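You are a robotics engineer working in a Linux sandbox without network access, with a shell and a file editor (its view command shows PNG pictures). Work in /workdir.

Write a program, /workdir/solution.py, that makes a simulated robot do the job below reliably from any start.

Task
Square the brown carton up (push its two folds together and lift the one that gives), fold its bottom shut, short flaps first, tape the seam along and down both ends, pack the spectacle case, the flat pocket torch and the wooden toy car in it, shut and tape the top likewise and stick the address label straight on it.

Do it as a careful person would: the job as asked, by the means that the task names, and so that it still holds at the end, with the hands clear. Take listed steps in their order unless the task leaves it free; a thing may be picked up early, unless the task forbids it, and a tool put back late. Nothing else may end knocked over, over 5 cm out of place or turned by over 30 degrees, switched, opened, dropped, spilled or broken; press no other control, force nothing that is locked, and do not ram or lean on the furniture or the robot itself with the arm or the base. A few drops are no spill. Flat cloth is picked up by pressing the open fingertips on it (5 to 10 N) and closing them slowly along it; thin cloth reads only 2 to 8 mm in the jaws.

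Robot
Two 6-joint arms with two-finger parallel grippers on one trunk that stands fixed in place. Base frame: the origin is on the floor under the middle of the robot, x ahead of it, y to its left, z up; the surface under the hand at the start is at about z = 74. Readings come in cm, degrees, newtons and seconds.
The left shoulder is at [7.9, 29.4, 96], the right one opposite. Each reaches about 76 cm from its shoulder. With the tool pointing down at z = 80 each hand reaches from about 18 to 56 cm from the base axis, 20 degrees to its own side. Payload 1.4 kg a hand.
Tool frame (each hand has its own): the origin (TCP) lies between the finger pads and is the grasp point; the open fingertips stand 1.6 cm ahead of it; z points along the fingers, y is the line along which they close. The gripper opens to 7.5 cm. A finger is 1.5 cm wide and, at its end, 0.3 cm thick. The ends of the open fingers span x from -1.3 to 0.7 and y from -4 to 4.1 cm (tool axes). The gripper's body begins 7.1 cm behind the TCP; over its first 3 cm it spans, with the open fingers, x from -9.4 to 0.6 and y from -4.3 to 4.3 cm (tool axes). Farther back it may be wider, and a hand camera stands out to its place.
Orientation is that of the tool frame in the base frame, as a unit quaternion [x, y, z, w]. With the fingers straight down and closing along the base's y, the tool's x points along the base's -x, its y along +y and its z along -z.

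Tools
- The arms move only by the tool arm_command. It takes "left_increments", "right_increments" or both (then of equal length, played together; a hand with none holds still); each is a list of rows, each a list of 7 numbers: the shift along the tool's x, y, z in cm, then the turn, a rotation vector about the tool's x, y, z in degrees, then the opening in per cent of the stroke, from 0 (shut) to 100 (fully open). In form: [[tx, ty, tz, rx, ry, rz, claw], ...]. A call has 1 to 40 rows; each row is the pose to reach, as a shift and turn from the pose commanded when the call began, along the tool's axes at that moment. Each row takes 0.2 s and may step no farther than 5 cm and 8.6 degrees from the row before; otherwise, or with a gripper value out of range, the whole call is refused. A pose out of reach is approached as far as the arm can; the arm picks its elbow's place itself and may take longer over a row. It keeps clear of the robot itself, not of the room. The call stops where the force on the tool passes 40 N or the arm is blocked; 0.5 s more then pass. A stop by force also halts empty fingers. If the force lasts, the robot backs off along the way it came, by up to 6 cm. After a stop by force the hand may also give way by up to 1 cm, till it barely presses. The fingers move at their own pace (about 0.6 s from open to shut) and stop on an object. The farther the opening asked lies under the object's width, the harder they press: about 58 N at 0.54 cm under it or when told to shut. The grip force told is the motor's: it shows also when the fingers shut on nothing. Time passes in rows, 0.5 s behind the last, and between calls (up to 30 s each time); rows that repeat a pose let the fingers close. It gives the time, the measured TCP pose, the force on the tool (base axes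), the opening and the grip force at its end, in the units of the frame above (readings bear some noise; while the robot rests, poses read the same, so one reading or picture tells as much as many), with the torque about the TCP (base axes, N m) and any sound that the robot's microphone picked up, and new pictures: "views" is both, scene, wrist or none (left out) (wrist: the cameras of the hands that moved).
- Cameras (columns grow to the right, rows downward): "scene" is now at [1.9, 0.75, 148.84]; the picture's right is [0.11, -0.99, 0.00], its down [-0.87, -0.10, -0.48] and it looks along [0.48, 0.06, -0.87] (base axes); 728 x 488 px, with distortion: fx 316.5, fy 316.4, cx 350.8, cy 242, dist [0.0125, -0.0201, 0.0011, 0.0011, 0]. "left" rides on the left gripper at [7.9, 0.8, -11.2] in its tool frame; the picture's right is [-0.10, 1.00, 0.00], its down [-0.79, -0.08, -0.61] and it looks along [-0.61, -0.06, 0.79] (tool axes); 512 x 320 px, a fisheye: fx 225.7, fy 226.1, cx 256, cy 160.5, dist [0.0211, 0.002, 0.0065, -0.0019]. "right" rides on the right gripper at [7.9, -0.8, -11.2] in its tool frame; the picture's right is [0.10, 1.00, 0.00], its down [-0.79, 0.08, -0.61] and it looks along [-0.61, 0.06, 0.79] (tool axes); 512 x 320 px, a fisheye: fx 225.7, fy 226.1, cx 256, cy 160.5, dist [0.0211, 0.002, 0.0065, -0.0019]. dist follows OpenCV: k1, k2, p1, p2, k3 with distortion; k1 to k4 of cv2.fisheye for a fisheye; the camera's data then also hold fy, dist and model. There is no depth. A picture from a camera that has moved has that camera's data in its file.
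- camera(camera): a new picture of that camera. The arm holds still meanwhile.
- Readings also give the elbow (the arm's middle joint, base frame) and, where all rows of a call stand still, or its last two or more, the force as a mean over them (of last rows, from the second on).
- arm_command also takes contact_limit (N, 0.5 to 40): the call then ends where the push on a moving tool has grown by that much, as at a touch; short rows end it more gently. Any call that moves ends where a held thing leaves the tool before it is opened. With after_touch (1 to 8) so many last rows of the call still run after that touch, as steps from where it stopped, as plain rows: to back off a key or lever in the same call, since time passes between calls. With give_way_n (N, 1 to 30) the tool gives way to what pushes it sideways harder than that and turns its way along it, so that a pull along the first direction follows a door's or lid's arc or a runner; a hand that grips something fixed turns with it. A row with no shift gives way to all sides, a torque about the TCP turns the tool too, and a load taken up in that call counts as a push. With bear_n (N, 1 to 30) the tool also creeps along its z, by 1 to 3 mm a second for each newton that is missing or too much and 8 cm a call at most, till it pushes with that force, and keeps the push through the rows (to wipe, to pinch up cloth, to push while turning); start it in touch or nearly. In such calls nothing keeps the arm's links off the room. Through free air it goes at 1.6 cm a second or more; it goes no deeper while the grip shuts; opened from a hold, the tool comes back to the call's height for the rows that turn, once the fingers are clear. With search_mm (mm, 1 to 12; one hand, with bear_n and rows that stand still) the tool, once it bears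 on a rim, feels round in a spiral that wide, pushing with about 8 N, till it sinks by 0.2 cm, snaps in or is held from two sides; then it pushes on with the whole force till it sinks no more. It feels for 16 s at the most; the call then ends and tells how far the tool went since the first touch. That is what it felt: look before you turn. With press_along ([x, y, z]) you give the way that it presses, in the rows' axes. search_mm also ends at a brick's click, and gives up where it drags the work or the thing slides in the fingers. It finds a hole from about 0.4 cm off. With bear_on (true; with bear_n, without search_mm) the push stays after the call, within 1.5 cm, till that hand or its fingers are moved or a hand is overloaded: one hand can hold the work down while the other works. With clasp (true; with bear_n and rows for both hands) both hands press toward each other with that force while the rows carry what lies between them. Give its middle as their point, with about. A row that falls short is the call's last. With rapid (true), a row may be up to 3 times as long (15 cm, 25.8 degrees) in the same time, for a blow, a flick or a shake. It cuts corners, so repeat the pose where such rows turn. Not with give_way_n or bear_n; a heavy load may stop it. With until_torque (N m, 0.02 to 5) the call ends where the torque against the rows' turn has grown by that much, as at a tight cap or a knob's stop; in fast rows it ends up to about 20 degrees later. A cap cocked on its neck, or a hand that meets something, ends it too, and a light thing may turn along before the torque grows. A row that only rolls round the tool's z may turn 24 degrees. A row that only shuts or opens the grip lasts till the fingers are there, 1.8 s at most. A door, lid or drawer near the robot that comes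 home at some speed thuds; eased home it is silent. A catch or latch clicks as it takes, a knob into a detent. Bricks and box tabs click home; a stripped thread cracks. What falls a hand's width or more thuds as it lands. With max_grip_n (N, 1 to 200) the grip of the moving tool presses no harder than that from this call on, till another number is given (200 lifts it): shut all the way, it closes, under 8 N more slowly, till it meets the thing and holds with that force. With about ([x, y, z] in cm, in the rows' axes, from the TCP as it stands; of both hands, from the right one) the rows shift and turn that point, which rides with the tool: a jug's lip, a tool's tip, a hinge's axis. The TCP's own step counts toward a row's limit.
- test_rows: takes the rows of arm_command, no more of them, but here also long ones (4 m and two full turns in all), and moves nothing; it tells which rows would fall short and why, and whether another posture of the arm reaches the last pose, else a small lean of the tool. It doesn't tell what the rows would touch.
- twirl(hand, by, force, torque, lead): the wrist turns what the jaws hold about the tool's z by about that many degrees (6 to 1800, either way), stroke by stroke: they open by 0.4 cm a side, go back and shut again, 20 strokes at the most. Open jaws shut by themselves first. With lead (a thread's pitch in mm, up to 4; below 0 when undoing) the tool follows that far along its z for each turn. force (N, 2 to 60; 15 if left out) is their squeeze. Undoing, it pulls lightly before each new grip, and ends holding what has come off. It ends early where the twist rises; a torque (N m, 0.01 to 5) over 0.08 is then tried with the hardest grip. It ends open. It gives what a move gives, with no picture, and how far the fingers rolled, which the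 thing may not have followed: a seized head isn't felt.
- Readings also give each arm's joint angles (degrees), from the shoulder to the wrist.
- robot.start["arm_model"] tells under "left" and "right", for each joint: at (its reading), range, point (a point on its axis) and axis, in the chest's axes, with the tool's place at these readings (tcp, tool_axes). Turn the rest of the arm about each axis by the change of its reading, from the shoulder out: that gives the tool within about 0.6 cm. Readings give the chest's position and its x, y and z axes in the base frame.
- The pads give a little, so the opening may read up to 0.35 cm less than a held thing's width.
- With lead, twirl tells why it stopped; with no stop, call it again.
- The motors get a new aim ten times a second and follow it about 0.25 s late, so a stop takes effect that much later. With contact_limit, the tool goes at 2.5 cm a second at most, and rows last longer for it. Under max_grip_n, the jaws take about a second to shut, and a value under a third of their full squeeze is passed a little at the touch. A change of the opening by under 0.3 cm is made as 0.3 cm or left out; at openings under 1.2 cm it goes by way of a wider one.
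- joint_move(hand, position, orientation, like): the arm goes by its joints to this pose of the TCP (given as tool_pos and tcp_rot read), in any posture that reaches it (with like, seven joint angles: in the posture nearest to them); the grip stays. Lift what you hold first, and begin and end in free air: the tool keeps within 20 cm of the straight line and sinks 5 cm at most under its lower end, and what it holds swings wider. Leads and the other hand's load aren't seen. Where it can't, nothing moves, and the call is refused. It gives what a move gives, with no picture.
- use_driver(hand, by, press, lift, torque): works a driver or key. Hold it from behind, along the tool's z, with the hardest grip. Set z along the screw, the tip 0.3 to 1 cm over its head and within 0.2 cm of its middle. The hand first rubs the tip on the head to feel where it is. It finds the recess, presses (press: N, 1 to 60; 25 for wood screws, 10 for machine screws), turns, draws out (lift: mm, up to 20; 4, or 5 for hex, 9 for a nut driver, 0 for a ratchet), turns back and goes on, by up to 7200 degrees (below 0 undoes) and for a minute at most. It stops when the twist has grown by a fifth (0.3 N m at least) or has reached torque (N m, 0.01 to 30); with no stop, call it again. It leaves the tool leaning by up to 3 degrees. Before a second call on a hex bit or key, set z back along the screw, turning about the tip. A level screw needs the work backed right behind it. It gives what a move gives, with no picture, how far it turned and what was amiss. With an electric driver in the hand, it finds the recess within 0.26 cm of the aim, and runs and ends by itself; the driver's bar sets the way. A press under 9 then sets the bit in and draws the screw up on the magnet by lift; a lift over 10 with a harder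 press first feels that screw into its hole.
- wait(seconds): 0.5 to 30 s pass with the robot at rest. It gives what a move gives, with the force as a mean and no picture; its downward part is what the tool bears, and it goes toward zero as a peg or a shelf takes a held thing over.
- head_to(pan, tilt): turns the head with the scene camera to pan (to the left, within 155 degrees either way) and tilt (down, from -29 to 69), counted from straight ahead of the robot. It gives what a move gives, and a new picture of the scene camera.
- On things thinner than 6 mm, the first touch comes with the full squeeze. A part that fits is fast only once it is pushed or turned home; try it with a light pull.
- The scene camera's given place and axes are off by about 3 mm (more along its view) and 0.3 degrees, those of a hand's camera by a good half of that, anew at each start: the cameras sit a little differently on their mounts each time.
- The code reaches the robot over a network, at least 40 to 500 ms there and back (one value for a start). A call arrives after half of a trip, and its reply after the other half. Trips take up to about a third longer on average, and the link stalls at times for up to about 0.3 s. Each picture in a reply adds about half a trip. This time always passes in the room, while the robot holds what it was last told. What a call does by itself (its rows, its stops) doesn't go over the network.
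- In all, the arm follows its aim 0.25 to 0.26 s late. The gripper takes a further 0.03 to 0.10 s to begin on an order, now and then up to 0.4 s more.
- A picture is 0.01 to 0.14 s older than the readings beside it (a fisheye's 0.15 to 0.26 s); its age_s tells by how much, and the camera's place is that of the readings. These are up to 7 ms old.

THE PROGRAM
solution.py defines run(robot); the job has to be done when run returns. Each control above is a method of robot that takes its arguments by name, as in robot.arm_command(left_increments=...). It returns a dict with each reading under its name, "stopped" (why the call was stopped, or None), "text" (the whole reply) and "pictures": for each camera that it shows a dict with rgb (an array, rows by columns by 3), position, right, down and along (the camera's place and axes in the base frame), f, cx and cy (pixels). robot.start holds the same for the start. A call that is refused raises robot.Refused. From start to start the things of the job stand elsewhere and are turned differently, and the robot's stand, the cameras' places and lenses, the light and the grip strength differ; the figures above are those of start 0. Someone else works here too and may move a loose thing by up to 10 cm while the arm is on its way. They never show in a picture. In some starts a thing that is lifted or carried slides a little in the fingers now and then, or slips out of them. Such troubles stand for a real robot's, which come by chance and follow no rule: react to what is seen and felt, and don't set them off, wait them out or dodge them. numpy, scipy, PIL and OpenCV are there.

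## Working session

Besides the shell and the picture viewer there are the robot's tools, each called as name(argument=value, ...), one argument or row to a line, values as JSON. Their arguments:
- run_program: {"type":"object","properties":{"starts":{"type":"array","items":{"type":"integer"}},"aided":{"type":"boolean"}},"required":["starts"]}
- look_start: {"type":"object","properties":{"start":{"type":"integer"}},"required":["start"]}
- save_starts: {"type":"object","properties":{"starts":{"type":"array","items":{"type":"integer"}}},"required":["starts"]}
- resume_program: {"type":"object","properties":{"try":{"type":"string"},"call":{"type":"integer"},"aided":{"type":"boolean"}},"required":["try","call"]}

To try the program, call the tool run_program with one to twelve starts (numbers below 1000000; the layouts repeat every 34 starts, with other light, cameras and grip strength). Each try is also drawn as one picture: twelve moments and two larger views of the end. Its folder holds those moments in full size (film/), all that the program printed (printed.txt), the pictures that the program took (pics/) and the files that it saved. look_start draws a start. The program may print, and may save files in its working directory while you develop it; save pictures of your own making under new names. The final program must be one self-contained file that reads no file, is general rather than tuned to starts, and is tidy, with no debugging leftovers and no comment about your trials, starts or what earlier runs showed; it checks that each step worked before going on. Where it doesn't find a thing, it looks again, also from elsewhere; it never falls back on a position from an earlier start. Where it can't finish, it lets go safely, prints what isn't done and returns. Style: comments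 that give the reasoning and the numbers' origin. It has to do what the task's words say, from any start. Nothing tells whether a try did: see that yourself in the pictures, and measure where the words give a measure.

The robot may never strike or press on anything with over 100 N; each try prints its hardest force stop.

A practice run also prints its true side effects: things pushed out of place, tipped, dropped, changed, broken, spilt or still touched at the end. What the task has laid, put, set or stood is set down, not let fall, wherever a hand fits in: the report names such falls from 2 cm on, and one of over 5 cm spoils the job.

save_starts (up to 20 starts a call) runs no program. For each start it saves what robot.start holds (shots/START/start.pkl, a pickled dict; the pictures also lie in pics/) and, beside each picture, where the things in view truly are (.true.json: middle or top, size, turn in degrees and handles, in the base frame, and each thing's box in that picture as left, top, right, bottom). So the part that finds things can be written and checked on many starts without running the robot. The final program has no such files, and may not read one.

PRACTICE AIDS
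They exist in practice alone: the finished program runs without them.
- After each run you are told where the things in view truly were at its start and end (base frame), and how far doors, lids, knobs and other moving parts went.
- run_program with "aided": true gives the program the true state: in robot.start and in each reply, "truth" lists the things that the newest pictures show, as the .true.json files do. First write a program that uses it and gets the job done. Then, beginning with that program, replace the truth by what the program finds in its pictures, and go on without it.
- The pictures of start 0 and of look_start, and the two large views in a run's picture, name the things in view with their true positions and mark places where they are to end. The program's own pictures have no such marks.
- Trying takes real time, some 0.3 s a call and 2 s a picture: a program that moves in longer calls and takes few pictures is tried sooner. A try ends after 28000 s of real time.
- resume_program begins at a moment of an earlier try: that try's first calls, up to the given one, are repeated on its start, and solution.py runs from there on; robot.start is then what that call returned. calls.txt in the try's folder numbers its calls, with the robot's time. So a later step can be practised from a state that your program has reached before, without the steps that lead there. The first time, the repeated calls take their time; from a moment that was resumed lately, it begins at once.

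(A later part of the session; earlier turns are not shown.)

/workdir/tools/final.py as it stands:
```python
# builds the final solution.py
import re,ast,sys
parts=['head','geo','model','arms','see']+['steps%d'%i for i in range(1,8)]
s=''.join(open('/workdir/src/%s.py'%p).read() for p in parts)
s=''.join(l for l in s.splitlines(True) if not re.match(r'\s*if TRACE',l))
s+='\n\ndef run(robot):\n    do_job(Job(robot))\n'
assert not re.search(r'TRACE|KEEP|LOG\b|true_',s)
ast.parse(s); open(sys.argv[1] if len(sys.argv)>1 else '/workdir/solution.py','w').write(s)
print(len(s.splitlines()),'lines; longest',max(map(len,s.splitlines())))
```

run_program(
  starts=[259,260,261,262,263,264,265,266,267,268,269,270],
)

```text
start 259: the program ran to its end; ended at 1763 s after 812 calls; force stops 0; side effects: none; picture: runs/097_start259/film.png
truly, at the start (base frame, cm): spectacle case middle [28.2, 22.8, 75.7], turned -72.0 degrees; brown carton inside top [42.9, -10.4, 82.3], turned -129.0 degrees; flat pocket torch middle [40.8, 9.3, 75.5], turned -150.0 degrees; wooden toy car middle [39.9, 26.8, 75.9], turned -158.0 degrees; address label middle [56.1, 20.5, 81.5], turned -95.0 degrees; brown carton front bottom flap middle [39.3, -7.4, 74.2], turned to 0.0 degrees (shut 90.0, open 0.0); brown carton left bottom flap middle [41.5, -5.4, 74.8], turned to 0.0 degrees (shut 90.0, open 0.0); brown carton back bottom flap middle [29.1, -19.8, 75.1], turned to 0.0 degrees (shut 90.0, open 0.0); brown carton left wall middle [48.2, -10.9, 74.8], turned to 2.0 degrees (shut 90.0, open 0.0); brown carton back wall middle [36.2, -25.6, 75.1], turned to 178.0 degrees (shut 90.0, open 0.0); brown carton left top flap middle [55.0, -16.5, 74.8], turned to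 0.0 degrees (shut 90.0, open 0.0); brown carton front top flap middle [53.4, -19.0, 74.2], turned to 0.0 degrees (shut 90.0, open 0.0); brown carton back top flap middle [43.2, -31.4, 75.1], turned to 0.0 degrees (shut 90.0, open 0.0); label feeder middle [58.6, 20.2, 77.7], turned -95.0 degrees
truly, at the end (base frame, cm): brown carton middle [48.3, -13.3, 79.2], turned -40.0 degrees; address label middle [45.3, -16.8, 84.5], turned -133.0 degrees; blue tape gun middle [39.9, -53.9, 76.9], turned 17.0 degrees
truly, parts that move: brown carton front bottom flap turns from 90 (shut) to 0 (open) degrees: 0 at the start, -35.7 to 90.3 on the way, 90 at the end; brown carton left bottom flap turns from 90 (shut) to 0 (open) degrees: 0 at the start, -4.5 to 92.5 on the way, 89.7 at the end; brown carton back bottom flap turns from 90 (shut) to 0 (open) degrees: 0 at the start, -8.5 to 90.3 on the way, 90 at the end; brown carton left wall turns from 90 (shut) to 0 (open) degrees: 2 at the start, 2 to 131.7 on the way, 90.8 at the end; brown carton back wall turns from 90 (shut) to 0 (open) degrees: 178 at the start, 48.3 to 178 on the way, 89.2 at the end; brown carton left top flap turns from 90 (shut) to 0 (open) degrees: 0 at the start, -1.5 to 90 on the way, 90 at the end; brown carton front top flap turns from 90 (shut) to 0 (open) degrees: 0 at the start, -35.3 to 90.3 on the way, 90.1 at the end; brown carton back top flap turns from 90 (shut) to 0 (open) degrees: 0 at the start, -42.2 to 90.3 on the way, 90.3 at the end
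The carton is packed, taped and labelled.

start 260: the program ran to its end; ended at 2052 s after 859 calls; force stops 0; side effects: none; picture: runs/097_start260/film.png
truly, at the start (base frame, cm): brown carton middle [35.2, -26.7, 74.2], turned -87.0 degrees; spectacle case middle [49.2, 10.9, 75.7], turned 88.0 degrees; brown carton inside top [30.7, -27.0, 82.3], turned -87.0 degrees; flat pocket torch middle [44.0, -3.9, 75.5], turned -33.0 degrees; wooden toy car middle [30.1, 5.4, 75.9], turned 115.0 degrees; address label middle [60.7, -11.5, 81.5], turned -64.0 degrees; brown carton left bottom flap middle [26.3, -24.2, 74.8], turned to 0.0 degrees (shut 90.0, open 0.0); brown carton front bottom flap middle [26.1, -27.3, 74.2], turned to 0.0 degrees (shut 90.0, open 0.0); brown carton left wall middle [35.0, -23.7, 74.8], turned to 2.0 degrees (shut 90.0, open 0.0); brown carton back bottom flap middle [27.0, -43.2, 75.1], turned to 0.0 degrees (shut 90.0, open 0.0); brown carton left top flap middle [43.7, -23.2, 74.8], turned to 0.0 degrees (shut 90.0, open 0.0); brown carton front top flap middle [44.3, -26.2, 74.2], turned to 0.0 degrees (shut 90.0, open 0.0); brown carton back wall middle [36.1, -42.7, 75.1], turned to 178.0 degrees (shut 90.0, open 0.0); brown carton back top flap middle [45.2, -42.1, 75.1], turned to 0.0 degrees (shut 90.0, open 0.0); label feeder middle [63.0, -10.3, 77.7], turned -64.0 degrees
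truly, at the end (base frame, cm): brown carton middle [42.3, -27.0, 79.2], turned -41.0 degrees; address label middle [39.4, -29.7, 84.5], turned -131.0 degrees; brown carton back top flap middle [34.3, -36.4, 84.3], turned to 90.3 degrees (shut 90.0, open 0.0); brown carton back wall middle [31.7, -39.4, 79.2], turned to 90.3 degrees (shut 90.0, open 0.0); brown carton left top flap middle [31.6, -28.6, 83.9], turned to 90.0 degrees (shut 90.0, open 0.0); brown carton right top flap middle [42.4, -37.9, 83.9], turned to 90.0 degrees (shut 90.0, open 0.0); brown carton left wall middle [28.5, -25.9, 79.2], turned to 89.7 degrees (shut 90.0, open 0.0); brown carton front top flap middle [39.6, -30.1, 84.3], turned to 90.0 degrees (shut 90.0, open 0.0); brown carton left bottom flap middle [31.6, -28.6, 74.5], turned to 89.7 degrees (shut 90.0, open 0.0); brown carton right wall middle [45.5, -40.5, 79.2], turned to 89.7 degrees (shut 90.0, open 0.0)
truly, parts that move: brown carton left bottom flap turns from 90 (shut) to 0 (open) degrees: 0 at the start, -11.3 to 93.2 on the way, 89.7 at the end; brown carton front bottom flap turns from 90 (shut) to 0 (open) degrees: 0 at the start, -38.2 to 90.3 on the way, 90 at the end; brown carton left wall turns from 90 (shut) to 0 (open) degrees: 2 at the start, 2 to 135 on the way, 89.7 at the end; brown carton back bottom flap turns from 90 (shut) to 0 (open) degrees: 0 at the start, -16.5 to 90.3 on the way, 90 at the end; brown carton left top flap turns from 90 (shut) to 0 (open) degrees: 0 at the start, -5.5 to 92.5 on the way, 90 at the end; brown carton front top flap turns from 90 (shut) to 0 (open) degrees: 0 at the start, -37.1 to 90.3 on the way, 90 at the end; brown carton back wall turns from 90 (shut) to 0 (open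) degrees: 178 at the start, 45 to 178 on the way, 90.3 at the end; brown carton back top flap turns from 90 (shut) to 0 (open) degrees: 0 at the start, -37.7 to 90.3 on the way, 90.3 at the end
The carton is packed, taped and labelled.

start 261: the program ran to its end; ended at 2097 s after 818 calls; force stops 0; side effects: none; picture: runs/097_start261/film.png
truly, at the start (base frame, cm): brown carton middle [39.7, -27.8, 74.2], turned -85.0 degrees; spectacle case middle [59.0, 21.7, 75.7], turned -54.0 degrees; brown carton inside top [35.2, -28.2, 82.3], turned -85.0 degrees; flat pocket torch middle [46.6, -4.3, 75.5], turned 73.0 degrees; wooden toy car middle [50.8, 8.7, 75.9], turned -3.0 degrees; address label middle [63.7, -2.4, 81.5], turned -104.0 degrees; brown carton left bottom flap middle [30.7, -25.6, 74.8], turned to 0.0 degrees (shut 90.0, open 0.0); brown carton front bottom flap middle [30.6, -28.6, 74.2], turned to 0.0 degrees (shut 90.0, open 0.0); brown carton left wall middle [39.4, -24.8, 74.8], turned to 2.0 degrees (shut 90.0, open 0.0); brown carton left top flap middle [48.1, -24.1, 74.8], turned to 0.0 degrees (shut 90.0, open 0.0); brown carton back bottom flap middle [31.9, -44.5, 75.1], turned to 0.0 degrees (shut 90.0, open 0.0); brown carton front top flap middle [48.8, -27.1, 74.2], turned to 0.0 degrees (shut 90.0, open 0.0); brown carton back wall middle [41.0, -43.8, 75.1], turned to 178.0 degrees (shut 90.0, open 0.0); brown carton back top flap middle [50.1, -43.0, 75.1], turned to 0.0 degrees (shut 90.0, open 0.0)
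truly, at the end (base frame, cm): brown carton middle [48.2, -13.5, 79.2], turned -44.0 degrees; address label middle [44.3, -17.0, 84.5], turned -136.0 degrees
truly, parts that move: brown carton left bottom flap turns from 90 (shut) to 0 (open) degrees: 0 at the start, -3.3 to 93 on the way, 89.7 at the end; brown carton front bottom flap turns from 90 (shut) to 0 (open) degrees: 0 at the start, -35.1 to 90.3 on the way, 89.9 at the end; brown carton left wall turns from 90 (shut) to 0 (open) degrees: 2 at the start, 2 to 128.8 on the way, 89.8 at the end; brown carton left top flap turns from 90 (shut) to 0 (open) degrees: 0 at the start, -1.9 to 90 on the way, 90 at the end; brown carton back bottom flap turns from 90 (shut) to 0 (open) degrees: 0 at the start, -13.4 to 90.3 on the way, 89.9 at the end; brown carton front top flap turns from 90 (shut) to 0 (open) degrees: 0 at the start, -37.9 to 90.3 on the way, 90.1 at the end; brown carton back wall turns from 90 (shut) to 0 (open) degrees: 178 at the start, 51.2 to 178 on the way, 90.1 at the end; brown carton back top flap turns from 90 (shut) to 0 (open) degrees: 0 at the start, -39.8 to 90.3 on the way, 90.3 at the end
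The carton is packed, taped and labelled.

start 262: the program ran to its end; ended at 915 s after 420 calls; force stops 0; side effects: lost car was dropped, not set down; wooden toy car was let fall 5 cm into its place; picture: runs/097_start262/film.png
truly, at the start (base frame, cm): brown carton middle [52.0, -17.0, 74.2], turned -90.0 degrees; spectacle case middle [55.7, 23.6, 75.7], turned -130.0 degrees; brown carton inside top [47.5, -17.0, 82.3], turned -90.0 degrees; flat pocket torch middle [56.4, 1.4, 75.5], turned -152.0 degrees; wooden toy car middle [37.8, 12.6, 75.9], turned 51.0 degrees; address label middle [71.5, 8.0, 81.5], turned -90.0 degrees; brown carton left bottom flap middle [43.3, -14.0, 74.8], turned to 0.0 degrees (shut 90.0, open 0.0); brown carton front bottom flap middle [42.9, -17.0, 74.2], turned to 0.0 degrees (shut 90.0, open 0.0); brown carton back bottom flap middle [42.9, -33.0, 75.1], turned to 0.0 degrees (shut 90.0, open 0.0); brown carton left wall middle [52.0, -14.0, 74.8], turned to 2.0 degrees (shut 90.0, open 0.0); brown carton back wall middle [52.0, -33.0, 75.1], turned to 178.0 degrees (shut 90.0, open 0.0); brown carton left top flap middle [60.7, -14.0, 74.8], turned to 0.0 degrees (shut 90.0, open 0.0); brown carton front top flap middle [61.1, -17.0, 74.2], turned to 0.0 degrees (shut 90.0, open 0.0); brown carton back top flap middle [61.1, -33.0, 75.1], turned to 0.0 degrees (shut 90.0, open 0.0)
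truly, at the end (base frame, cm): brown carton middle [54.0, -18.1, 79.2], turned -56.0 degrees; spectacle case middle [55.7, 23.6, 75.7], turned -130.0 degrees; brown carton inside top [47.2, -22.6, 74.8], turned -56.0 degrees; flat pocket torch middle [45.4, 8.5, 75.5], turned -149.0 degrees; wooden toy car middle [37.6, 2.8, 76.3], turned -22.0 degrees; address label middle [71.5, 8.0, 81.5], turned -90.0 degrees; brown carton back top flap middle [39.4, -27.9, 88.2], turned to -17.5 degrees (shut 90.0, open 0.0)
truly, parts that move: brown carton left bottom flap turns from 90 (shut) to 0 (open) degrees: 0 at the start, -5 to 91.4 on the way, 89.8 at the end; brown carton front bottom flap turns from 90 (shut) to 0 (open) degrees: 0 at the start, -38.1 to 90.3 on the way, 90.1 at the end; brown carton back bottom flap turns from 90 (shut) to 0 (open) degrees: 0 at the start, -15.7 to 90.3 on the way, 90.1 at the end; brown carton left wall turns from 90 (shut) to 0 (open) degrees: 2 at the start, 2 to 131 on the way, 89.9 at the end; brown carton back wall turns from 90 (shut) to 0 (open) degrees: 178 at the start, 49 to 178 on the way, 90.1 at the end; brown carton left top flap turns from 90 (shut) to 0 (open) degrees: 0 at the start, -1 to 0 on the way, -0.4 at the end; brown carton front top flap turns from 90 (shut) to 0 (open) degrees: 0 at the start, -39.3 to 6.9 on the way, -18.3 at the end; brown carton back top flap turns from 90 (shut) to 0 (open) degrees: 0 at the start, -37.6 to 4.1 on the way, -17.5 at the end
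Trouble: cannot find the wooden toy car
Trouble: cannot find the wooden toy car
Trouble: cannot find the wooden toy car
Trouble: cannot find the wooden toy car
Trouble: cannot find the wooden toy car
Not done: pack the goods; fold the top shut; tape the top; stick the label on

start 263: the program ran to its end; ended at 1973 s after 839 calls; force stops 0; side effects: none; picture: runs/097_start263/film.png
truly, at the start (base frame, cm): brown carton middle [31.8, -29.7, 74.2], turned -73.0 degrees; spectacle case middle [37.9, 12.5, 75.7], turned -37.0 degrees; brown carton inside top [27.6, -30.9, 82.3], turned -73.0 degrees; flat pocket torch middle [44.1, -4.4, 75.5], turned 131.0 degrees; wooden toy car middle [31.7, -7.2, 75.9], turned -13.0 degrees; address label middle [58.1, 4.1, 81.5], turned -108.0 degrees; brown carton left wall middle [31.0, -26.8, 74.8], turned to 2.0 degrees (shut 90.0, open 0.0); brown carton left bottom flap middle [22.6, -29.3, 74.8], turned to 0.0 degrees (shut 90.0, open 0.0); brown carton front bottom flap middle [23.1, -32.3, 74.2], turned to 0.0 degrees (shut 90.0, open 0.0); brown carton left top flap middle [39.4, -24.3, 74.8], turned to 0.0 degrees (shut 90.0, open 0.0); brown carton front top flap middle [40.6, -27.1, 74.2], turned to 0.0 degrees (shut 90.0, open 0.0); brown carton back wall middle [36.4, -45.0, 75.1], turned to 178.0 degrees (shut 90.0, open 0.0); brown carton back bottom flap middle [27.6, -47.6, 75.1], turned to 0.0 degrees (shut 90.0, open 0.0); brown carton back top flap middle [45.1, -42.4, 75.1], turned to 0.0 degrees (shut 90.0, open 0.0); carton leaflet middle [68.3, -37.3, 87.3], turned -107.0 degrees
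truly, at the end (base frame, cm): brown carton middle [48.7, -13.1, 79.2], turned -45.0 degrees; address label middle [44.5, -16.0, 84.5], turned -135.0 degrees
truly, parts that move: brown carton left wall turns from 90 (shut) to 0 (open) degrees: 2 at the start, 2 to 130.8 on the way, 89.9 at the end; brown carton left bottom flap turns from 90 (shut) to 0 (open) degrees: 0 at the start, -3.3 to 101.7 on the way, 89.7 at the end; brown carton front bottom flap turns from 90 (shut) to 0 (open) degrees: 0 at the start, -36.6 to 90.3 on the way, 90 at the end; brown carton left top flap turns from 90 (shut) to 0 (open) degrees: 0 at the start, -1.1 to 91.1 on the way, 89.9 at the end; brown carton front top flap turns from 90 (shut) to 0 (open) degrees: 0 at the start, -38.2 to 90.3 on the way, 90.1 at the end; brown carton back wall turns from 90 (shut) to 0 (open) degrees: 178 at the start, 49.2 to 178 on the way, 90.1 at the end; brown carton back bottom flap turns from 90 (shut) to 0 (open) degrees: 0 at the start, -14.1 to 90.3 on the way, 90 at the end; brown carton back top flap turns from 90 (shut) to 0 (open) degrees: 0 at the start, -37.4 to 90.3 on the way, 90.2 at the end
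The carton is packed, taped and labelled.

start 264: the program ran to its end; ended at 1764 s after 765 calls; force stops 0; side effects: none; picture: runs/097_start264/film.png
truly, at the start (base frame, cm): brown carton middle [45.1, -23.8, 74.2], turned -75.0 degrees; spectacle case middle [56.2, 11.9, 75.7], turned -25.0 degrees; brown carton inside top [40.8, -25.0, 82.3], turned -75.0 degrees; flat pocket torch middle [50.0, -3.0, 75.5], turned -111.0 degrees; wooden toy car middle [38.2, -1.5, 75.9], turned 149.0 degrees; address label middle [65.9, -4.5, 81.5], turned -96.0 degrees; brown carton left bottom flap middle [35.8, -23.2, 74.8], turned to 0.0 degrees (shut 90.0, open 0.0); brown carton front bottom flap middle [36.2, -26.2, 74.2], turned to 0.0 degrees (shut 90.0, open 0.0); brown carton left wall middle [44.3, -20.9, 74.8], turned to 2.0 degrees (shut 90.0, open 0.0); brown carton back bottom flap middle [40.4, -41.7, 75.1], turned to 0.0 degrees (shut 90.0, open 0.0); brown carton back wall middle [49.2, -39.3, 75.1], turned to 178.0 degrees (shut 90.0, open 0.0); brown carton left top flap middle [52.7, -18.7, 74.8], turned to 0.0 degrees (shut 90.0, open 0.0); brown carton front top flap middle [53.9, -21.5, 74.2], turned to 0.0 degrees (shut 90.0, open 0.0); brown carton back top flap middle [58.0, -36.9, 75.1], turned to 0.0 degrees (shut 90.0, open 0.0)
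truly, at the end (base frame, cm): brown carton middle [48.3, -13.0, 79.2], turned -52.0 degrees; address label middle [45.3, -17.1, 84.5], turned -142.0 degrees
truly, parts that move: brown carton left bottom flap turns from 90 (shut) to 0 (open) degrees: 0 at the start, -7.8 to 93.6 on the way, 89.7 at the end; brown carton front bottom flap turns from 90 (shut) to 0 (open) degrees: 0 at the start, -39.9 to 90.3 on the way, 89.9 at the end; brown carton left wall turns from 90 (shut) to 0 (open) degrees: 2 at the start, 2 to 130.5 on the way, 89.8 at the end; brown carton back bottom flap turns from 90 (shut) to 0 (open) degrees: 0 at the start, -9.4 to 90.3 on the way, 90 at the end; brown carton back wall turns from 90 (shut) to 0 (open) degrees: 178 at the start, 49.5 to 178 on the way, 90.2 at the end; brown carton left top flap turns from 90 (shut) to 0 (open) degrees: 0 at the start, -0.3 to 93.1 on the way, 90 at the end; brown carton front top flap turns from 90 (shut) to 0 (open) degrees: 0 at the start, -34.9 to 90.3 on the way, 90.1 at the end; brown carton back top flap turns from 90 (shut) to 0 (open) degrees: 0 at the start, -37.8 to 90.3 on the way, 90.3 at the end
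The carton is packed, taped and labelled.

start 265: the program ran to its end; ended at 1629 s after 755 calls; force stops 0; side effects: none; picture: runs/097_start265/film.png
truly, at the start (base frame, cm): brown carton middle [45.9, -16.0, 74.2], turned -84.0 degrees; spectacle case middle [41.8, 19.9, 75.7], turned -117.0 degrees; brown carton inside top [41.4, -16.5, 82.3], turned -84.0 degrees; flat pocket torch middle [47.4, 4.1, 75.5], turned -55.0 degrees; wooden toy car middle [63.0, 19.1, 75.9], turned -47.0 degrees; address label middle [67.2, 1.4, 81.5], turned -101.0 degrees; brown carton left bottom flap middle [36.8, -14.0, 74.8], turned to 0.0 degrees (shut 90.0, open 0.0); brown carton front bottom flap middle [36.8, -17.0, 74.2], turned to 0.0 degrees (shut 90.0, open 0.0); brown carton left wall middle [45.5, -13.0, 74.8], turned to 2.0 degrees (shut 90.0, open 0.0); brown carton back bottom flap middle [38.6, -32.9, 75.1], turned to 0.0 degrees (shut 90.0, open 0.0); brown carton left top flap middle [54.2, -12.0, 74.8], turned to 0.0 degrees (shut 90.0, open 0.0); brown carton back wall middle [47.7, -31.9, 75.1], turned to 178.0 degrees (shut 90.0, open 0.0); brown carton front top flap middle [54.9, -15.0, 74.2], turned to 0.0 degrees (shut 90.0, open 0.0); brown carton back top flap middle [56.7, -30.9, 75.1], turned to 0.0 degrees (shut 90.0, open 0.0); label feeder middle [69.8, 0.9, 77.7], turned -101.0 degrees
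truly, at the end (base frame, cm): brown carton middle [49.3, -13.6, 79.2], turned -52.0 degrees; address label middle [44.6, -16.1, 84.5], turned -142.0 degrees
truly, parts that move: brown carton left bottom flap turns from 90 (shut) to 0 (open) degrees: 0 at the start, -2 to 90 on the way, 89.7 at the end; brown carton front bottom flap turns from 90 (shut) to 0 (open) degrees: 0 at the start, -37.7 to 90 on the way, 89.7 at the end; brown carton left wall turns from 90 (shut) to 0 (open) degrees: 2 at the start, 2 to 130.9 on the way, 89.9 at the end; brown carton back bottom flap turns from 90 (shut) to 0 (open) degrees: 0 at the start, -8.8 to 90.3 on the way, 89.7 at the end; brown carton left top flap turns from 90 (shut) to 0 (open) degrees: 0 at the start, -1.6 to 90 on the way, 89.9 at the end; brown carton back wall turns from 90 (shut) to 0 (open) degrees: 178 at the start, 49.1 to 178 on the way, 90.1 at the end; brown carton front top flap turns from 90 (shut) to 0 (open) degrees: 0 at the start, -40.2 to 90.3 on the way, 90.1 at the end; brown carton back top flap turns from 90 (shut) to 0 (open) degrees: 0 at the start, -37 to 90.3 on the way, 90.2 at the end
The carton is packed, taped and labelled.

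start 266: the program ran to its end; ended at 1769 s after 815 calls; force stops 0; side effects: none; picture: runs/097_start266/film.png
truly, at the start (base frame, cm): brown carton middle [36.5, -9.3, 74.2], turned -83.0 degrees; spectacle case middle [39.2, 27.3, 75.7], turned -150.0 degrees; brown carton inside top [32.1, -9.9, 82.3], turned -83.0 degrees; flat pocket torch middle [53.0, 23.1, 75.5], turned 75.0 degrees; wooden toy car middle [35.2, 10.7, 75.9], turned -112.0 degrees; address label middle [51.8, 7.6, 81.5], turned -79.0 degrees; brown carton left bottom flap middle [27.4, -7.4, 74.8], turned to 0.0 degrees (shut 90.0, open 0.0); brown carton left wall middle [36.1, -6.3, 74.8], turned to 2.0 degrees (shut 90.0, open 0.0); brown carton front bottom flap middle [27.4, -10.5, 74.2], turned to 0.0 degrees (shut 90.0, open 0.0); brown carton left top flap middle [44.8, -5.2, 74.8], turned to 0.0 degrees (shut 90.0, open 0.0); brown carton front top flap middle [45.6, -8.1, 74.2], turned to 0.0 degrees (shut 90.0, open 0.0); brown carton back bottom flap middle [29.5, -26.3, 75.1], turned to 0.0 degrees (shut 90.0, open 0.0); brown carton back wall middle [38.5, -25.2, 75.1], turned to 178.0 degrees (shut 90.0, open 0.0); label feeder middle [54.3, 8.0, 77.7], turned -79.0 degrees; brown carton back top flap middle [47.6, -24.0, 75.1], turned to 0.0 degrees (shut 90.0, open 0.0)
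truly, at the end (base frame, cm): brown carton middle [49.9, -14.7, 79.3], turned -40.0 degrees; address label middle [46.4, -18.4, 84.7], turned -131.0 degrees
truly, parts that move: brown carton left bottom flap turns from 90 (shut) to 0 (open) degrees: 0 at the start, -3 to 96.5 on the way, 89.7 at the end; brown carton left wall turns from 90 (shut) to 0 (open) degrees: 2 at the start, 2 to 133.4 on the way, 90.5 at the end; brown carton front bottom flap turns from 90 (shut) to 0 (open) degrees: 0 at the start, -35.9 to 90.3 on the way, 89.4 at the end; brown carton left top flap turns from 90 (shut) to 0 (open) degrees: 0 at the start, -0.7 to 90 on the way, 89.9 at the end; brown carton front top flap turns from 90 (shut) to 0 (open) degrees: 0 at the start, -32.1 to 88.9 on the way, 88.8 at the end; brown carton back bottom flap turns from 90 (shut) to 0 (open) degrees: 0 at the start, -13.5 to 90 on the way, 89.2 at the end; brown carton back wall turns from 90 (shut) to 0 (open) degrees: 178 at the start, 46.6 to 178 on the way, 89.5 at the end; brown carton back top flap turns from 90 (shut) to 0 (open) degrees: 0 at the start, -42.5 to 90.3 on the way, 90.2 at the end
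The carton is packed, taped and labelled.

start 267: the program ran to its end; ended at 1744 s after 707 calls; force stops 0; side effects: none; picture: runs/097_start267/film.png
truly, at the start (base frame, cm): brown carton middle [42.5, -15.8, 74.2], turned -70.0 degrees; spectacle case middle [45.1, 26.8, 75.7], turned -104.0 degrees; brown carton inside top [38.3, -17.3, 82.3], turned -70.0 degrees; flat pocket torch middle [43.2, 4.8, 75.5], turned 172.0 degrees; wooden toy car middle [30.8, 10.3, 75.9], turned 170.0 degrees; address label middle [62.8, 15.0, 81.5], turned -63.0 degrees; brown carton left bottom flap middle [33.3, -15.9, 74.8], turned to 0.0 degrees (shut 90.0, open 0.0); brown carton front bottom flap middle [33.9, -18.9, 74.2], turned to 0.0 degrees (shut 90.0, open 0.0); brown carton left wall middle [41.5, -13.0, 74.8], turned to 2.0 degrees (shut 90.0, open 0.0); brown carton left top flap middle [49.7, -10.0, 74.8], turned to 0.0 degrees (shut 90.0, open 0.0); brown carton front top flap middle [51.1, -12.7, 74.2], turned to 0.0 degrees (shut 90.0, open 0.0); brown carton back bottom flap middle [39.3, -33.9, 75.1], turned to 0.0 degrees (shut 90.0, open 0.0); brown carton back wall middle [47.9, -30.8, 75.1], turned to 178.0 degrees (shut 90.0, open 0.0); brown carton back top flap middle [56.5, -27.7, 75.1], turned to 0.0 degrees (shut 90.0, open 0.0); label feeder middle [65.1, 16.2, 77.7], turned -63.0 degrees; blue tape gun middle [45.4, -55.1, 76.9], turned 29.0 degrees
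truly, at the end (base frame, cm): brown carton middle [49.0, -13.9, 79.2], turned -52.0 degrees; address label middle [44.7, -16.1, 84.5], turned -142.0 degrees
truly, parts that move: brown carton left bottom flap turns from 90 (shut) to 0 (open) degrees: 0 at the start, -2.5 to 90 on the way, 89.7 at the end; brown carton front bottom flap turns from 90 (shut) to 0 (open) degrees: 0 at the start, -38.4 to 90.3 on the way, 89.9 at the end; brown carton left wall turns from 90 (shut) to 0 (open) degrees: 2 at the start, 2 to 131.3 on the way, 89.7 at the end; brown carton left top flap turns from 90 (shut) to 0 (open) degrees: 0 at the start, -1.2 to 93.4 on the way, 90 at the end; brown carton front top flap turns from 90 (shut) to 0 (open) degrees: 0 at the start, -37.8 to 90.3 on the way, 90.1 at the end; brown carton back bottom flap turns from 90 (shut) to 0 (open) degrees: 0 at the start, -14.7 to 90.3 on the way, 89.9 at the end; brown carton back wall turns from 90 (shut) to 0 (open) degrees: 178 at the start, 48.7 to 178 on the way, 90.3 at the end; brown carton back top flap turns from 90 (shut) to 0 (open) degrees: 0 at the start, -38.3 to 90.3 on the way, 90.3 at the end
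The carton is packed, taped and labelled.

start 268: the program ran to its end; ended at 1725 s after 731 calls; force stops 0; side effects: none; picture: runs/097_start268/film.png
truly, at the start (base frame, cm): brown carton middle [36.6, -23.4, 74.2], turned -97.0 degrees; spectacle case middle [37.4, 24.3, 75.7], turned 76.0 degrees; brown carton inside top [32.2, -22.8, 82.3], turned -97.0 degrees; flat pocket torch middle [43.5, 5.5, 75.5], turned 52.0 degrees; wooden toy car middle [24.6, 6.3, 75.9], turned -63.0 degrees; address label middle [56.5, 8.0, 81.5], turned -90.0 degrees; brown carton left bottom flap middle [28.3, -19.3, 74.8], turned to 0.0 degrees (shut 90.0, open 0.0); brown carton front bottom flap middle [27.6, -22.3, 74.2], turned to 0.0 degrees (shut 90.0, open 0.0); brown carton left wall middle [37.0, -20.4, 74.8], turned to 2.0 degrees (shut 90.0, open 0.0); brown carton left top flap middle [45.7, -21.4, 74.8], turned to 0.0 degrees (shut 90.0, open 0.0); brown carton front top flap middle [45.7, -24.5, 74.2], turned to 0.0 degrees (shut 90.0, open 0.0); brown carton back bottom flap middle [25.6, -38.1, 75.1], turned to 0.0 degrees (shut 90.0, open 0.0); brown carton back wall middle [34.7, -39.2, 75.1], turned to 178.0 degrees (shut 90.0, open 0.0); brown carton back top flap middle [43.8, -40.3, 75.1], turned to 0.0 degrees (shut 90.0, open 0.0)
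truly, at the end (base frame, cm): brown carton middle [48.9, -13.1, 79.2], turned -43.0 degrees; address label middle [45.2, -16.1, 84.5], turned -133.0 degrees; blue tape gun middle [39.4, -63.4, 76.9], turned 7.0 degrees
truly, parts that move: brown carton left bottom flap turns from 90 (shut) to 0 (open) degrees: 0 at the start, -1.8 to 90 on the way, 89.7 at the end; brown carton front bottom flap turns from 90 (shut) to 0 (open) degrees: 0 at the start, -37.8 to 90.3 on the way, 90 at the end; brown carton left wall turns from 90 (shut) to 0 (open) degrees: 2 at the start, 2 to 132.9 on the way, 89.7 at the end; brown carton left top flap turns from 90 (shut) to 0 (open) degrees: 0 at the start, -1.2 to 90 on the way, 90 at the end; brown carton front top flap turns from 90 (shut) to 0 (open) degrees: 0 at the start, -36.5 to 90.3 on the way, 90.2 at the end; brown carton back bottom flap turns from 90 (shut) to 0 (open) degrees: 0 at the start, -14.3 to 90.3 on the way, 90 at the end; brown carton back wall turns from 90 (shut) to 0 (open) degrees: 178 at the start, 47.1 to 178 on the way, 90.3 at the end; brown carton back top flap turns from 90 (shut) to 0 (open) degrees: 0 at the start, -39.1 to 90.3 on the way, 90.3 at the end
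The carton is packed, taped and labelled.

start 269: the program ran to its end; ended at 1605 s after 721 calls; force stops 0; side effects: none; picture: runs/097_start269/film.png
truly, at the start (base frame, cm): brown carton middle [38.7, -13.1, 74.2], turned -83.0 degrees; spectacle case middle [27.6, 12.1, 75.7], turned 70.0 degrees; brown carton inside top [34.3, -13.7, 82.3], turned -83.0 degrees; flat pocket torch middle [40.7, 8.6, 75.5], turned -23.0 degrees; wooden toy car middle [26.6, 29.7, 75.9], turned 135.0 degrees; address label middle [53.0, 15.4, 81.5], turned -109.0 degrees; brown carton left bottom flap middle [29.7, -11.2, 74.8], turned to 0.0 degrees (shut 90.0, open 0.0); brown carton front bottom flap middle [29.7, -14.2, 74.2], turned to 0.0 degrees (shut 90.0, open 0.0); brown carton left wall middle [38.4, -10.2, 74.8], turned to 2.0 degrees (shut 90.0, open 0.0); brown carton back bottom flap middle [31.5, -30.1, 75.1], turned to 0.0 degrees (shut 90.0, open 0.0); brown carton back wall middle [40.6, -29.0, 75.1], turned to 178.0 degrees (shut 90.0, open 0.0); brown carton left top flap middle [47.1, -9.2, 74.8], turned to 0.0 degrees (shut 90.0, open 0.0); brown carton front top flap middle [47.8, -12.1, 74.2], turned to 0.0 degrees (shut 90.0, open 0.0); brown carton back top flap middle [49.6, -28.0, 75.1], turned to 0.0 degrees (shut 90.0, open 0.0); label feeder middle [55.5, 14.5, 77.7], turned -109.0 degrees
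truly, at the end (base frame, cm): brown carton middle [48.8, -13.7, 79.2], turned -51.0 degrees; address label middle [44.5, -16.4, 84.5], turned -140.0 degrees; blue tape gun middle [43.2, -58.9, 76.9], turned 21.0 degrees; brown carton back wall middle [36.2, -24.1, 79.2], turned to 90.3 degrees (shut 90.0, open 0.0)
truly, parts that move: brown carton left bottom flap turns from 90 (shut) to 0 (open) degrees: 0 at the start, 0 to 94 on the way, 89.7 at the end; brown carton front bottom flap turns from 90 (shut) to 0 (open) degrees: 0 at the start, -38.3 to 90.3 on the way, 89.9 at the end; brown carton left wall turns from 90 (shut) to 0 (open) degrees: 2 at the start, 2 to 130.1 on the way, 89.7 at the end; brown carton back bottom flap turns from 90 (shut) to 0 (open) degrees: 0 at the start, -16.4 to 90.3 on the way, 90 at the end; brown carton back wall turns from 90 (shut) to 0 (open) degrees: 178 at the start, 49.9 to 178 on the way, 90.3 at the end; brown carton left top flap turns from 90 (shut) to 0 (open) degrees: 0 at the start, -0.7 to 92.8 on the way, 90 at the end; brown carton front top flap turns from 90 (shut) to 0 (open) degrees: 0 at the start, -35.4 to 90.3 on the way, 90.1 at the end; brown carton back top flap turns from 90 (shut) to 0 (open) degrees: 0 at the start, -37.4 to 90.3 on the way, 90.3 at the end
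The carton is packed, taped and labelled.

start 270: the program ran to its end; ended at 1242 s after 529 calls; force stops 0; side effects: none; picture: runs/097_start270/film.png
truly, at the start (base frame, cm): brown carton middle [51.9, -22.8, 74.2], turned -88.0 degrees; spectacle case middle [47.7, 3.1, 75.7], turned -125.0 degrees; brown carton inside top [47.4, -23.0, 82.3], turned -88.0 degrees; flat pocket torch middle [71.0, -21.0, 75.5], turned 137.0 degrees; wooden toy car middle [36.2, -2.2, 75.9], turned 99.0 degrees; address label middle [75.4, 1.1, 81.5], turned -80.0 degrees; brown carton left bottom flap middle [43.0, -20.2, 74.8], turned to 0.0 degrees (shut 90.0, open 0.0); brown carton front bottom flap middle [42.8, -23.2, 74.2], turned to 0.0 degrees (shut 90.0, open 0.0); brown carton back bottom flap middle [43.5, -39.2, 75.1], turned to 0.0 degrees (shut 90.0, open 0.0); brown carton left wall middle [51.8, -19.8, 74.8], turned to 2.0 degrees (shut 90.0, open 0.0); brown carton back wall middle [52.6, -38.8, 75.1], turned to 178.0 degrees (shut 90.0, open 0.0); brown carton left top flap middle [60.5, -19.5, 74.8], turned to 0.0 degrees (shut 90.0, open 0.0); brown carton front top flap middle [61.0, -22.4, 74.2], turned to 0.0 degrees (shut 90.0, open 0.0); brown carton back top flap middle [61.7, -38.4, 75.1], turned to 0.0 degrees (shut 90.0, open 0.0)
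truly, at the end (base frame, cm): brown carton middle [53.3, -19.5, 79.2], turned -58.0 degrees; spectacle case middle [44.0, -25.6, 76.4], turned 123.0 degrees; brown carton inside top [46.4, -23.9, 74.8], turned -58.0 degrees; flat pocket torch middle [62.8, 2.7, 75.5], turned -149.0 degrees; wooden toy car middle [36.9, 17.3, 75.9], turned 93.0 degrees; address label middle [75.4, 1.1, 81.5], turned -80.0 degrees; brown carton back top flap middle [38.5, -28.9, 88.2], turned to -17.5 degrees (shut 90.0, open 0.0)
truly, parts that move: brown carton left bottom flap turns from 90 (shut) to 0 (open) degrees: 0 at the start, 0 to 97.3 on the way, 89.8 at the end; brown carton front bottom flap turns from 90 (shut) to 0 (open) degrees: 0 at the start, -37.3 to 90.3 on the way, 90.1 at the end; brown carton back bottom flap turns from 90 (shut) to 0 (open) degrees: 0 at the start, -1 to 90.3 on the way, 90.1 at the end; brown carton left wall turns from 90 (shut) to 0 (open) degrees: 2 at the start, 2 to 132.8 on the way, 89.9 at the end; brown carton back wall turns from 90 (shut) to 0 (open) degrees: 178 at the start, 47.2 to 178 on the way, 90.1 at the end; brown carton left top flap turns from 90 (shut) to 0 (open) degrees: 0 at the start, 0 to 0 on the way, -0 at the end; brown carton front top flap turns from 90 (shut) to 0 (open) degrees: 0 at the start, -33.9 to 2.6 on the way, -14.2 at the end; brown carton back top flap turns from 90 (shut) to 0 (open) degrees: 0 at the start, -38.5 to 4.6 on the way, -17.5 at the end
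Trouble: cannot get hold of the flat pocket torch
Trouble: found no way to move the flat pocket torch
Trouble: found no way to move the flat pocket torch
Trouble: found no way to move the flat pocket torch
Trouble: found no way to move the flat pocket torch
Not done: pack the goods; fold the top shut; tape the top; stick the label on
```

```bash
cd /workdir; cmp <(python3 tools/final.py /tmp/f.py >/dev/null; cat /tmp/f.py) solution.py && echo same; cp solution.py /tmp/solution_097.py; ls runs/097_start262 runs/097_start262/film; tail -42 runs/097_start262/calls.txt | cut -c1-120 | awk '{printf "%s | ", $0} END{print ""}'; ls runs/097_start262/pics | grep png | tail -40 | tr '\n' ' '
```

```text
same
runs/097_start262:
calls.txt
film
film.png
pics
printed.txt
solution.py

runs/097_start262/film:
00_0s.png
01_208s.png
02_416s.png
03_605s.png
04_762s.png
05_863s.png
06_871s.png
07_878s.png
08_883s.png
09_887s.png
10_892s.png
11_915s.png
379 858.5 s head_to | 380 860.4 s head_to | 381 861.9 s head_to | 382 863.4 s head_to | 383 863.5 s camera | 384 864.1 s camera | 385 865.9 s head_to | 386 867.8 s head_to | 387 869.4 s head_to | 388 870.8 s head_to | 389 871.0 s camera | 390 871.6 s camera | 391 873.4 s head_to | 392 875.3 s head_to | 393 876.8 s head_to | 394 878.3 s head_to | 395 878.5 s camera | 396 879.2 s camera | 397 881.0 s head_to | 398 882.9 s head_to | 399 884.4 s head_to | 400 885.8 s head_to | 401 886.0 s camera | 402 886.6 s camera | 403 888.4 s head_to | 404 890.4 s head_to | 405 891.9 s head_to | 406 893.3 s head_to | 407 893.6 s camera | 408 897.8 s arm_command | 409 897.9 s camera | 410 899.0 s arm_command | 411 900.4 s arm_command | 412 902.4 s arm_command | 413 903.9 s arm_command | 414 905.3 s arm_command | 415 906.5 s arm_command | 416 907.9 s arm_command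 | 417 910.2 s arm_command | 418 911.4 s arm_command | 419 915.1 s arm_command | 420 915.2 s camera | 
366_scene.png 376_scene.png 378_right.png 381_left.png 383_left.png 389_scene.png 396_scene.png 398_right.png 407_scene.png 408_scene.png 409_scene.png 410_scene.png 411_scene.png 412_scene.png 413_scene.png 414_scene.png 415_scene.png 416_scene.png 417_scene.png 418_scene.png 419_scene.png 420_scene.png 421_scene.png 422_scene.png 423_scene.png 424_scene.png 425_scene.png 426_scene.png 427_scene.png 428_scene.png 429_scene.png 430_scene.png 431_scene.png 432_scene.png 433_scene.png 434_scene.png 435_scene.png 436_scene.png 438_right.png 449_scene.png 
```

View /workdir/runs/097_start262/film.png

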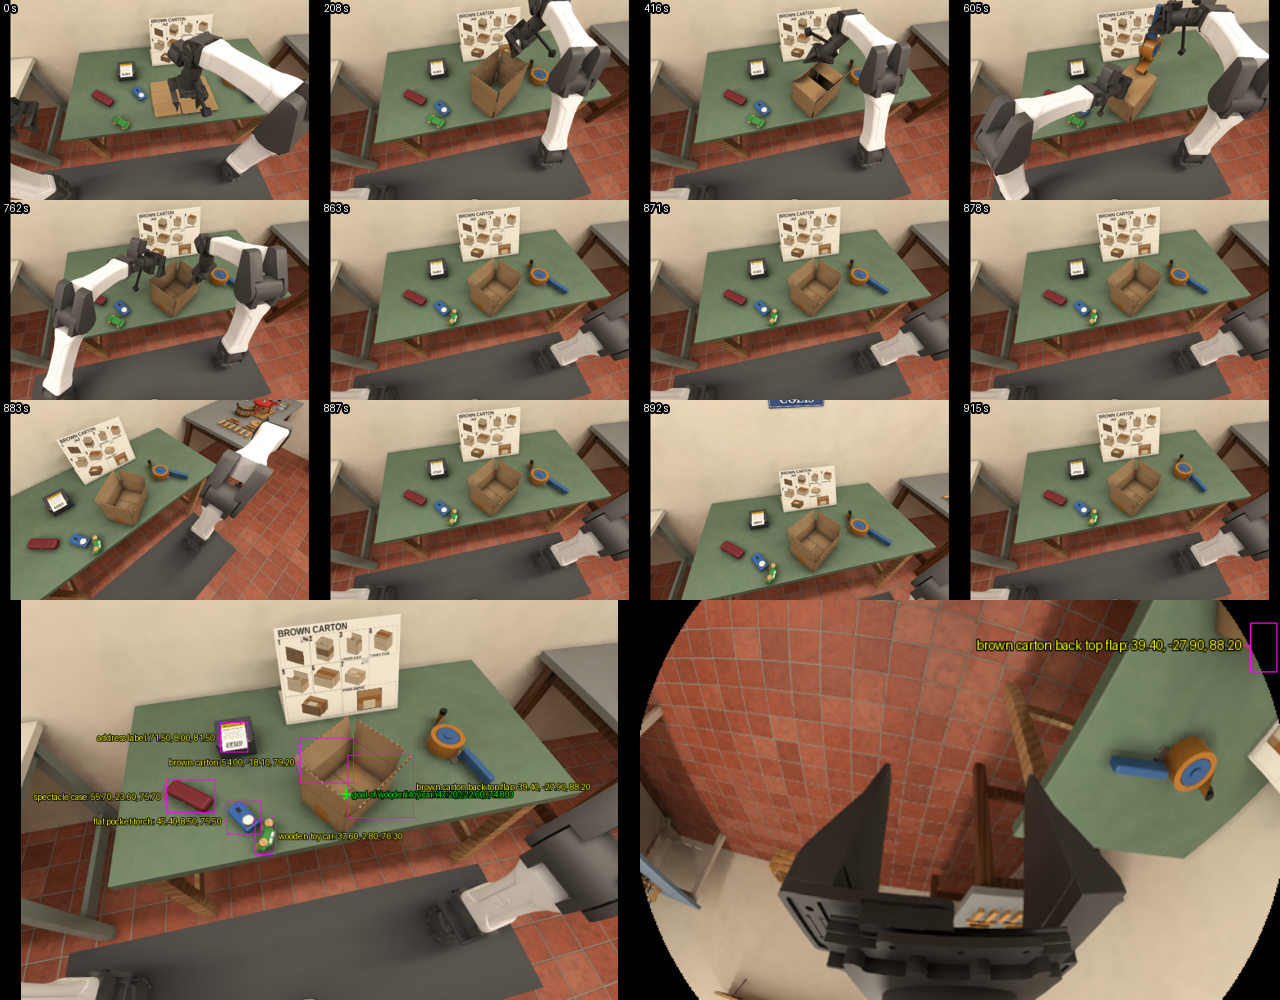

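```bash
cd /workdir; ls runs/097_start270/ runs/097_start270/pics | head -80; cat runs/097_start270/printed.txt; echo; cat runs/097_start262/printed.txt
```

```text
runs/097_start270/:
calls.txt
film
film.png
pics
printed.txt
solution.py

runs/097_start270/pics:
000_left.json
000_left.png
000_right.json
000_right.png
000_scene.json
000_scene.png
004_scene.json
004_scene.png
007_left.json
007_left.png
015_scene.json
015_scene.png
024_scene.json
024_scene.png
027_left.json
027_left.png
034_scene.json
034_scene.png
043_scene.json
043_scene.png
046_right.json
046_right.png
055_scene.json
055_scene.png
064_scene.json
064_scene.png
068_scene.json
068_scene.png
116_scene.json
116_scene.png
121_scene.json
121_scene.png
129_scene.json
129_scene.png
131_scene.json
131_scene.png
134_scene.json
134_scene.png
147_scene.json
147_scene.png
149_right.json
149_right.png
165_scene.json
165_scene.png
174_scene.json
174_scene.png
177_scene.json
177_scene.png
182_scene.json
182_scene.png
185_scene.json
185_scene.png
194_scene.json
194_scene.png
197_scene.json
197_scene.png
201_scene.json
201_scene.png
204_scene.json
204_scene.png
207_scene.json
207_scene.png
211_scene.json
211_scene.png
218_scene.json
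218_scene.png
234_scene.json
234_scene.png
236_scene.json
236_scene.png
239_scene.json
Trouble: cannot get hold of the flat pocket torch
Trouble: found no way to move the flat pocket torch
Trouble: found no way to move the flat pocket torch
Trouble: found no way to move the flat pocket torch
Trouble: found no way to move the flat pocket torch
Not done: pack the goods; fold the top shut; tape the top; stick the label on

Trouble: cannot find the wooden toy car
Trouble: cannot find the wooden toy car
Trouble: cannot find the wooden toy car
Trouble: cannot find the wooden toy car
Trouble: cannot find the wooden toy car
Not done: pack the goods; fold the top shut; tape the top; stick the label on
```

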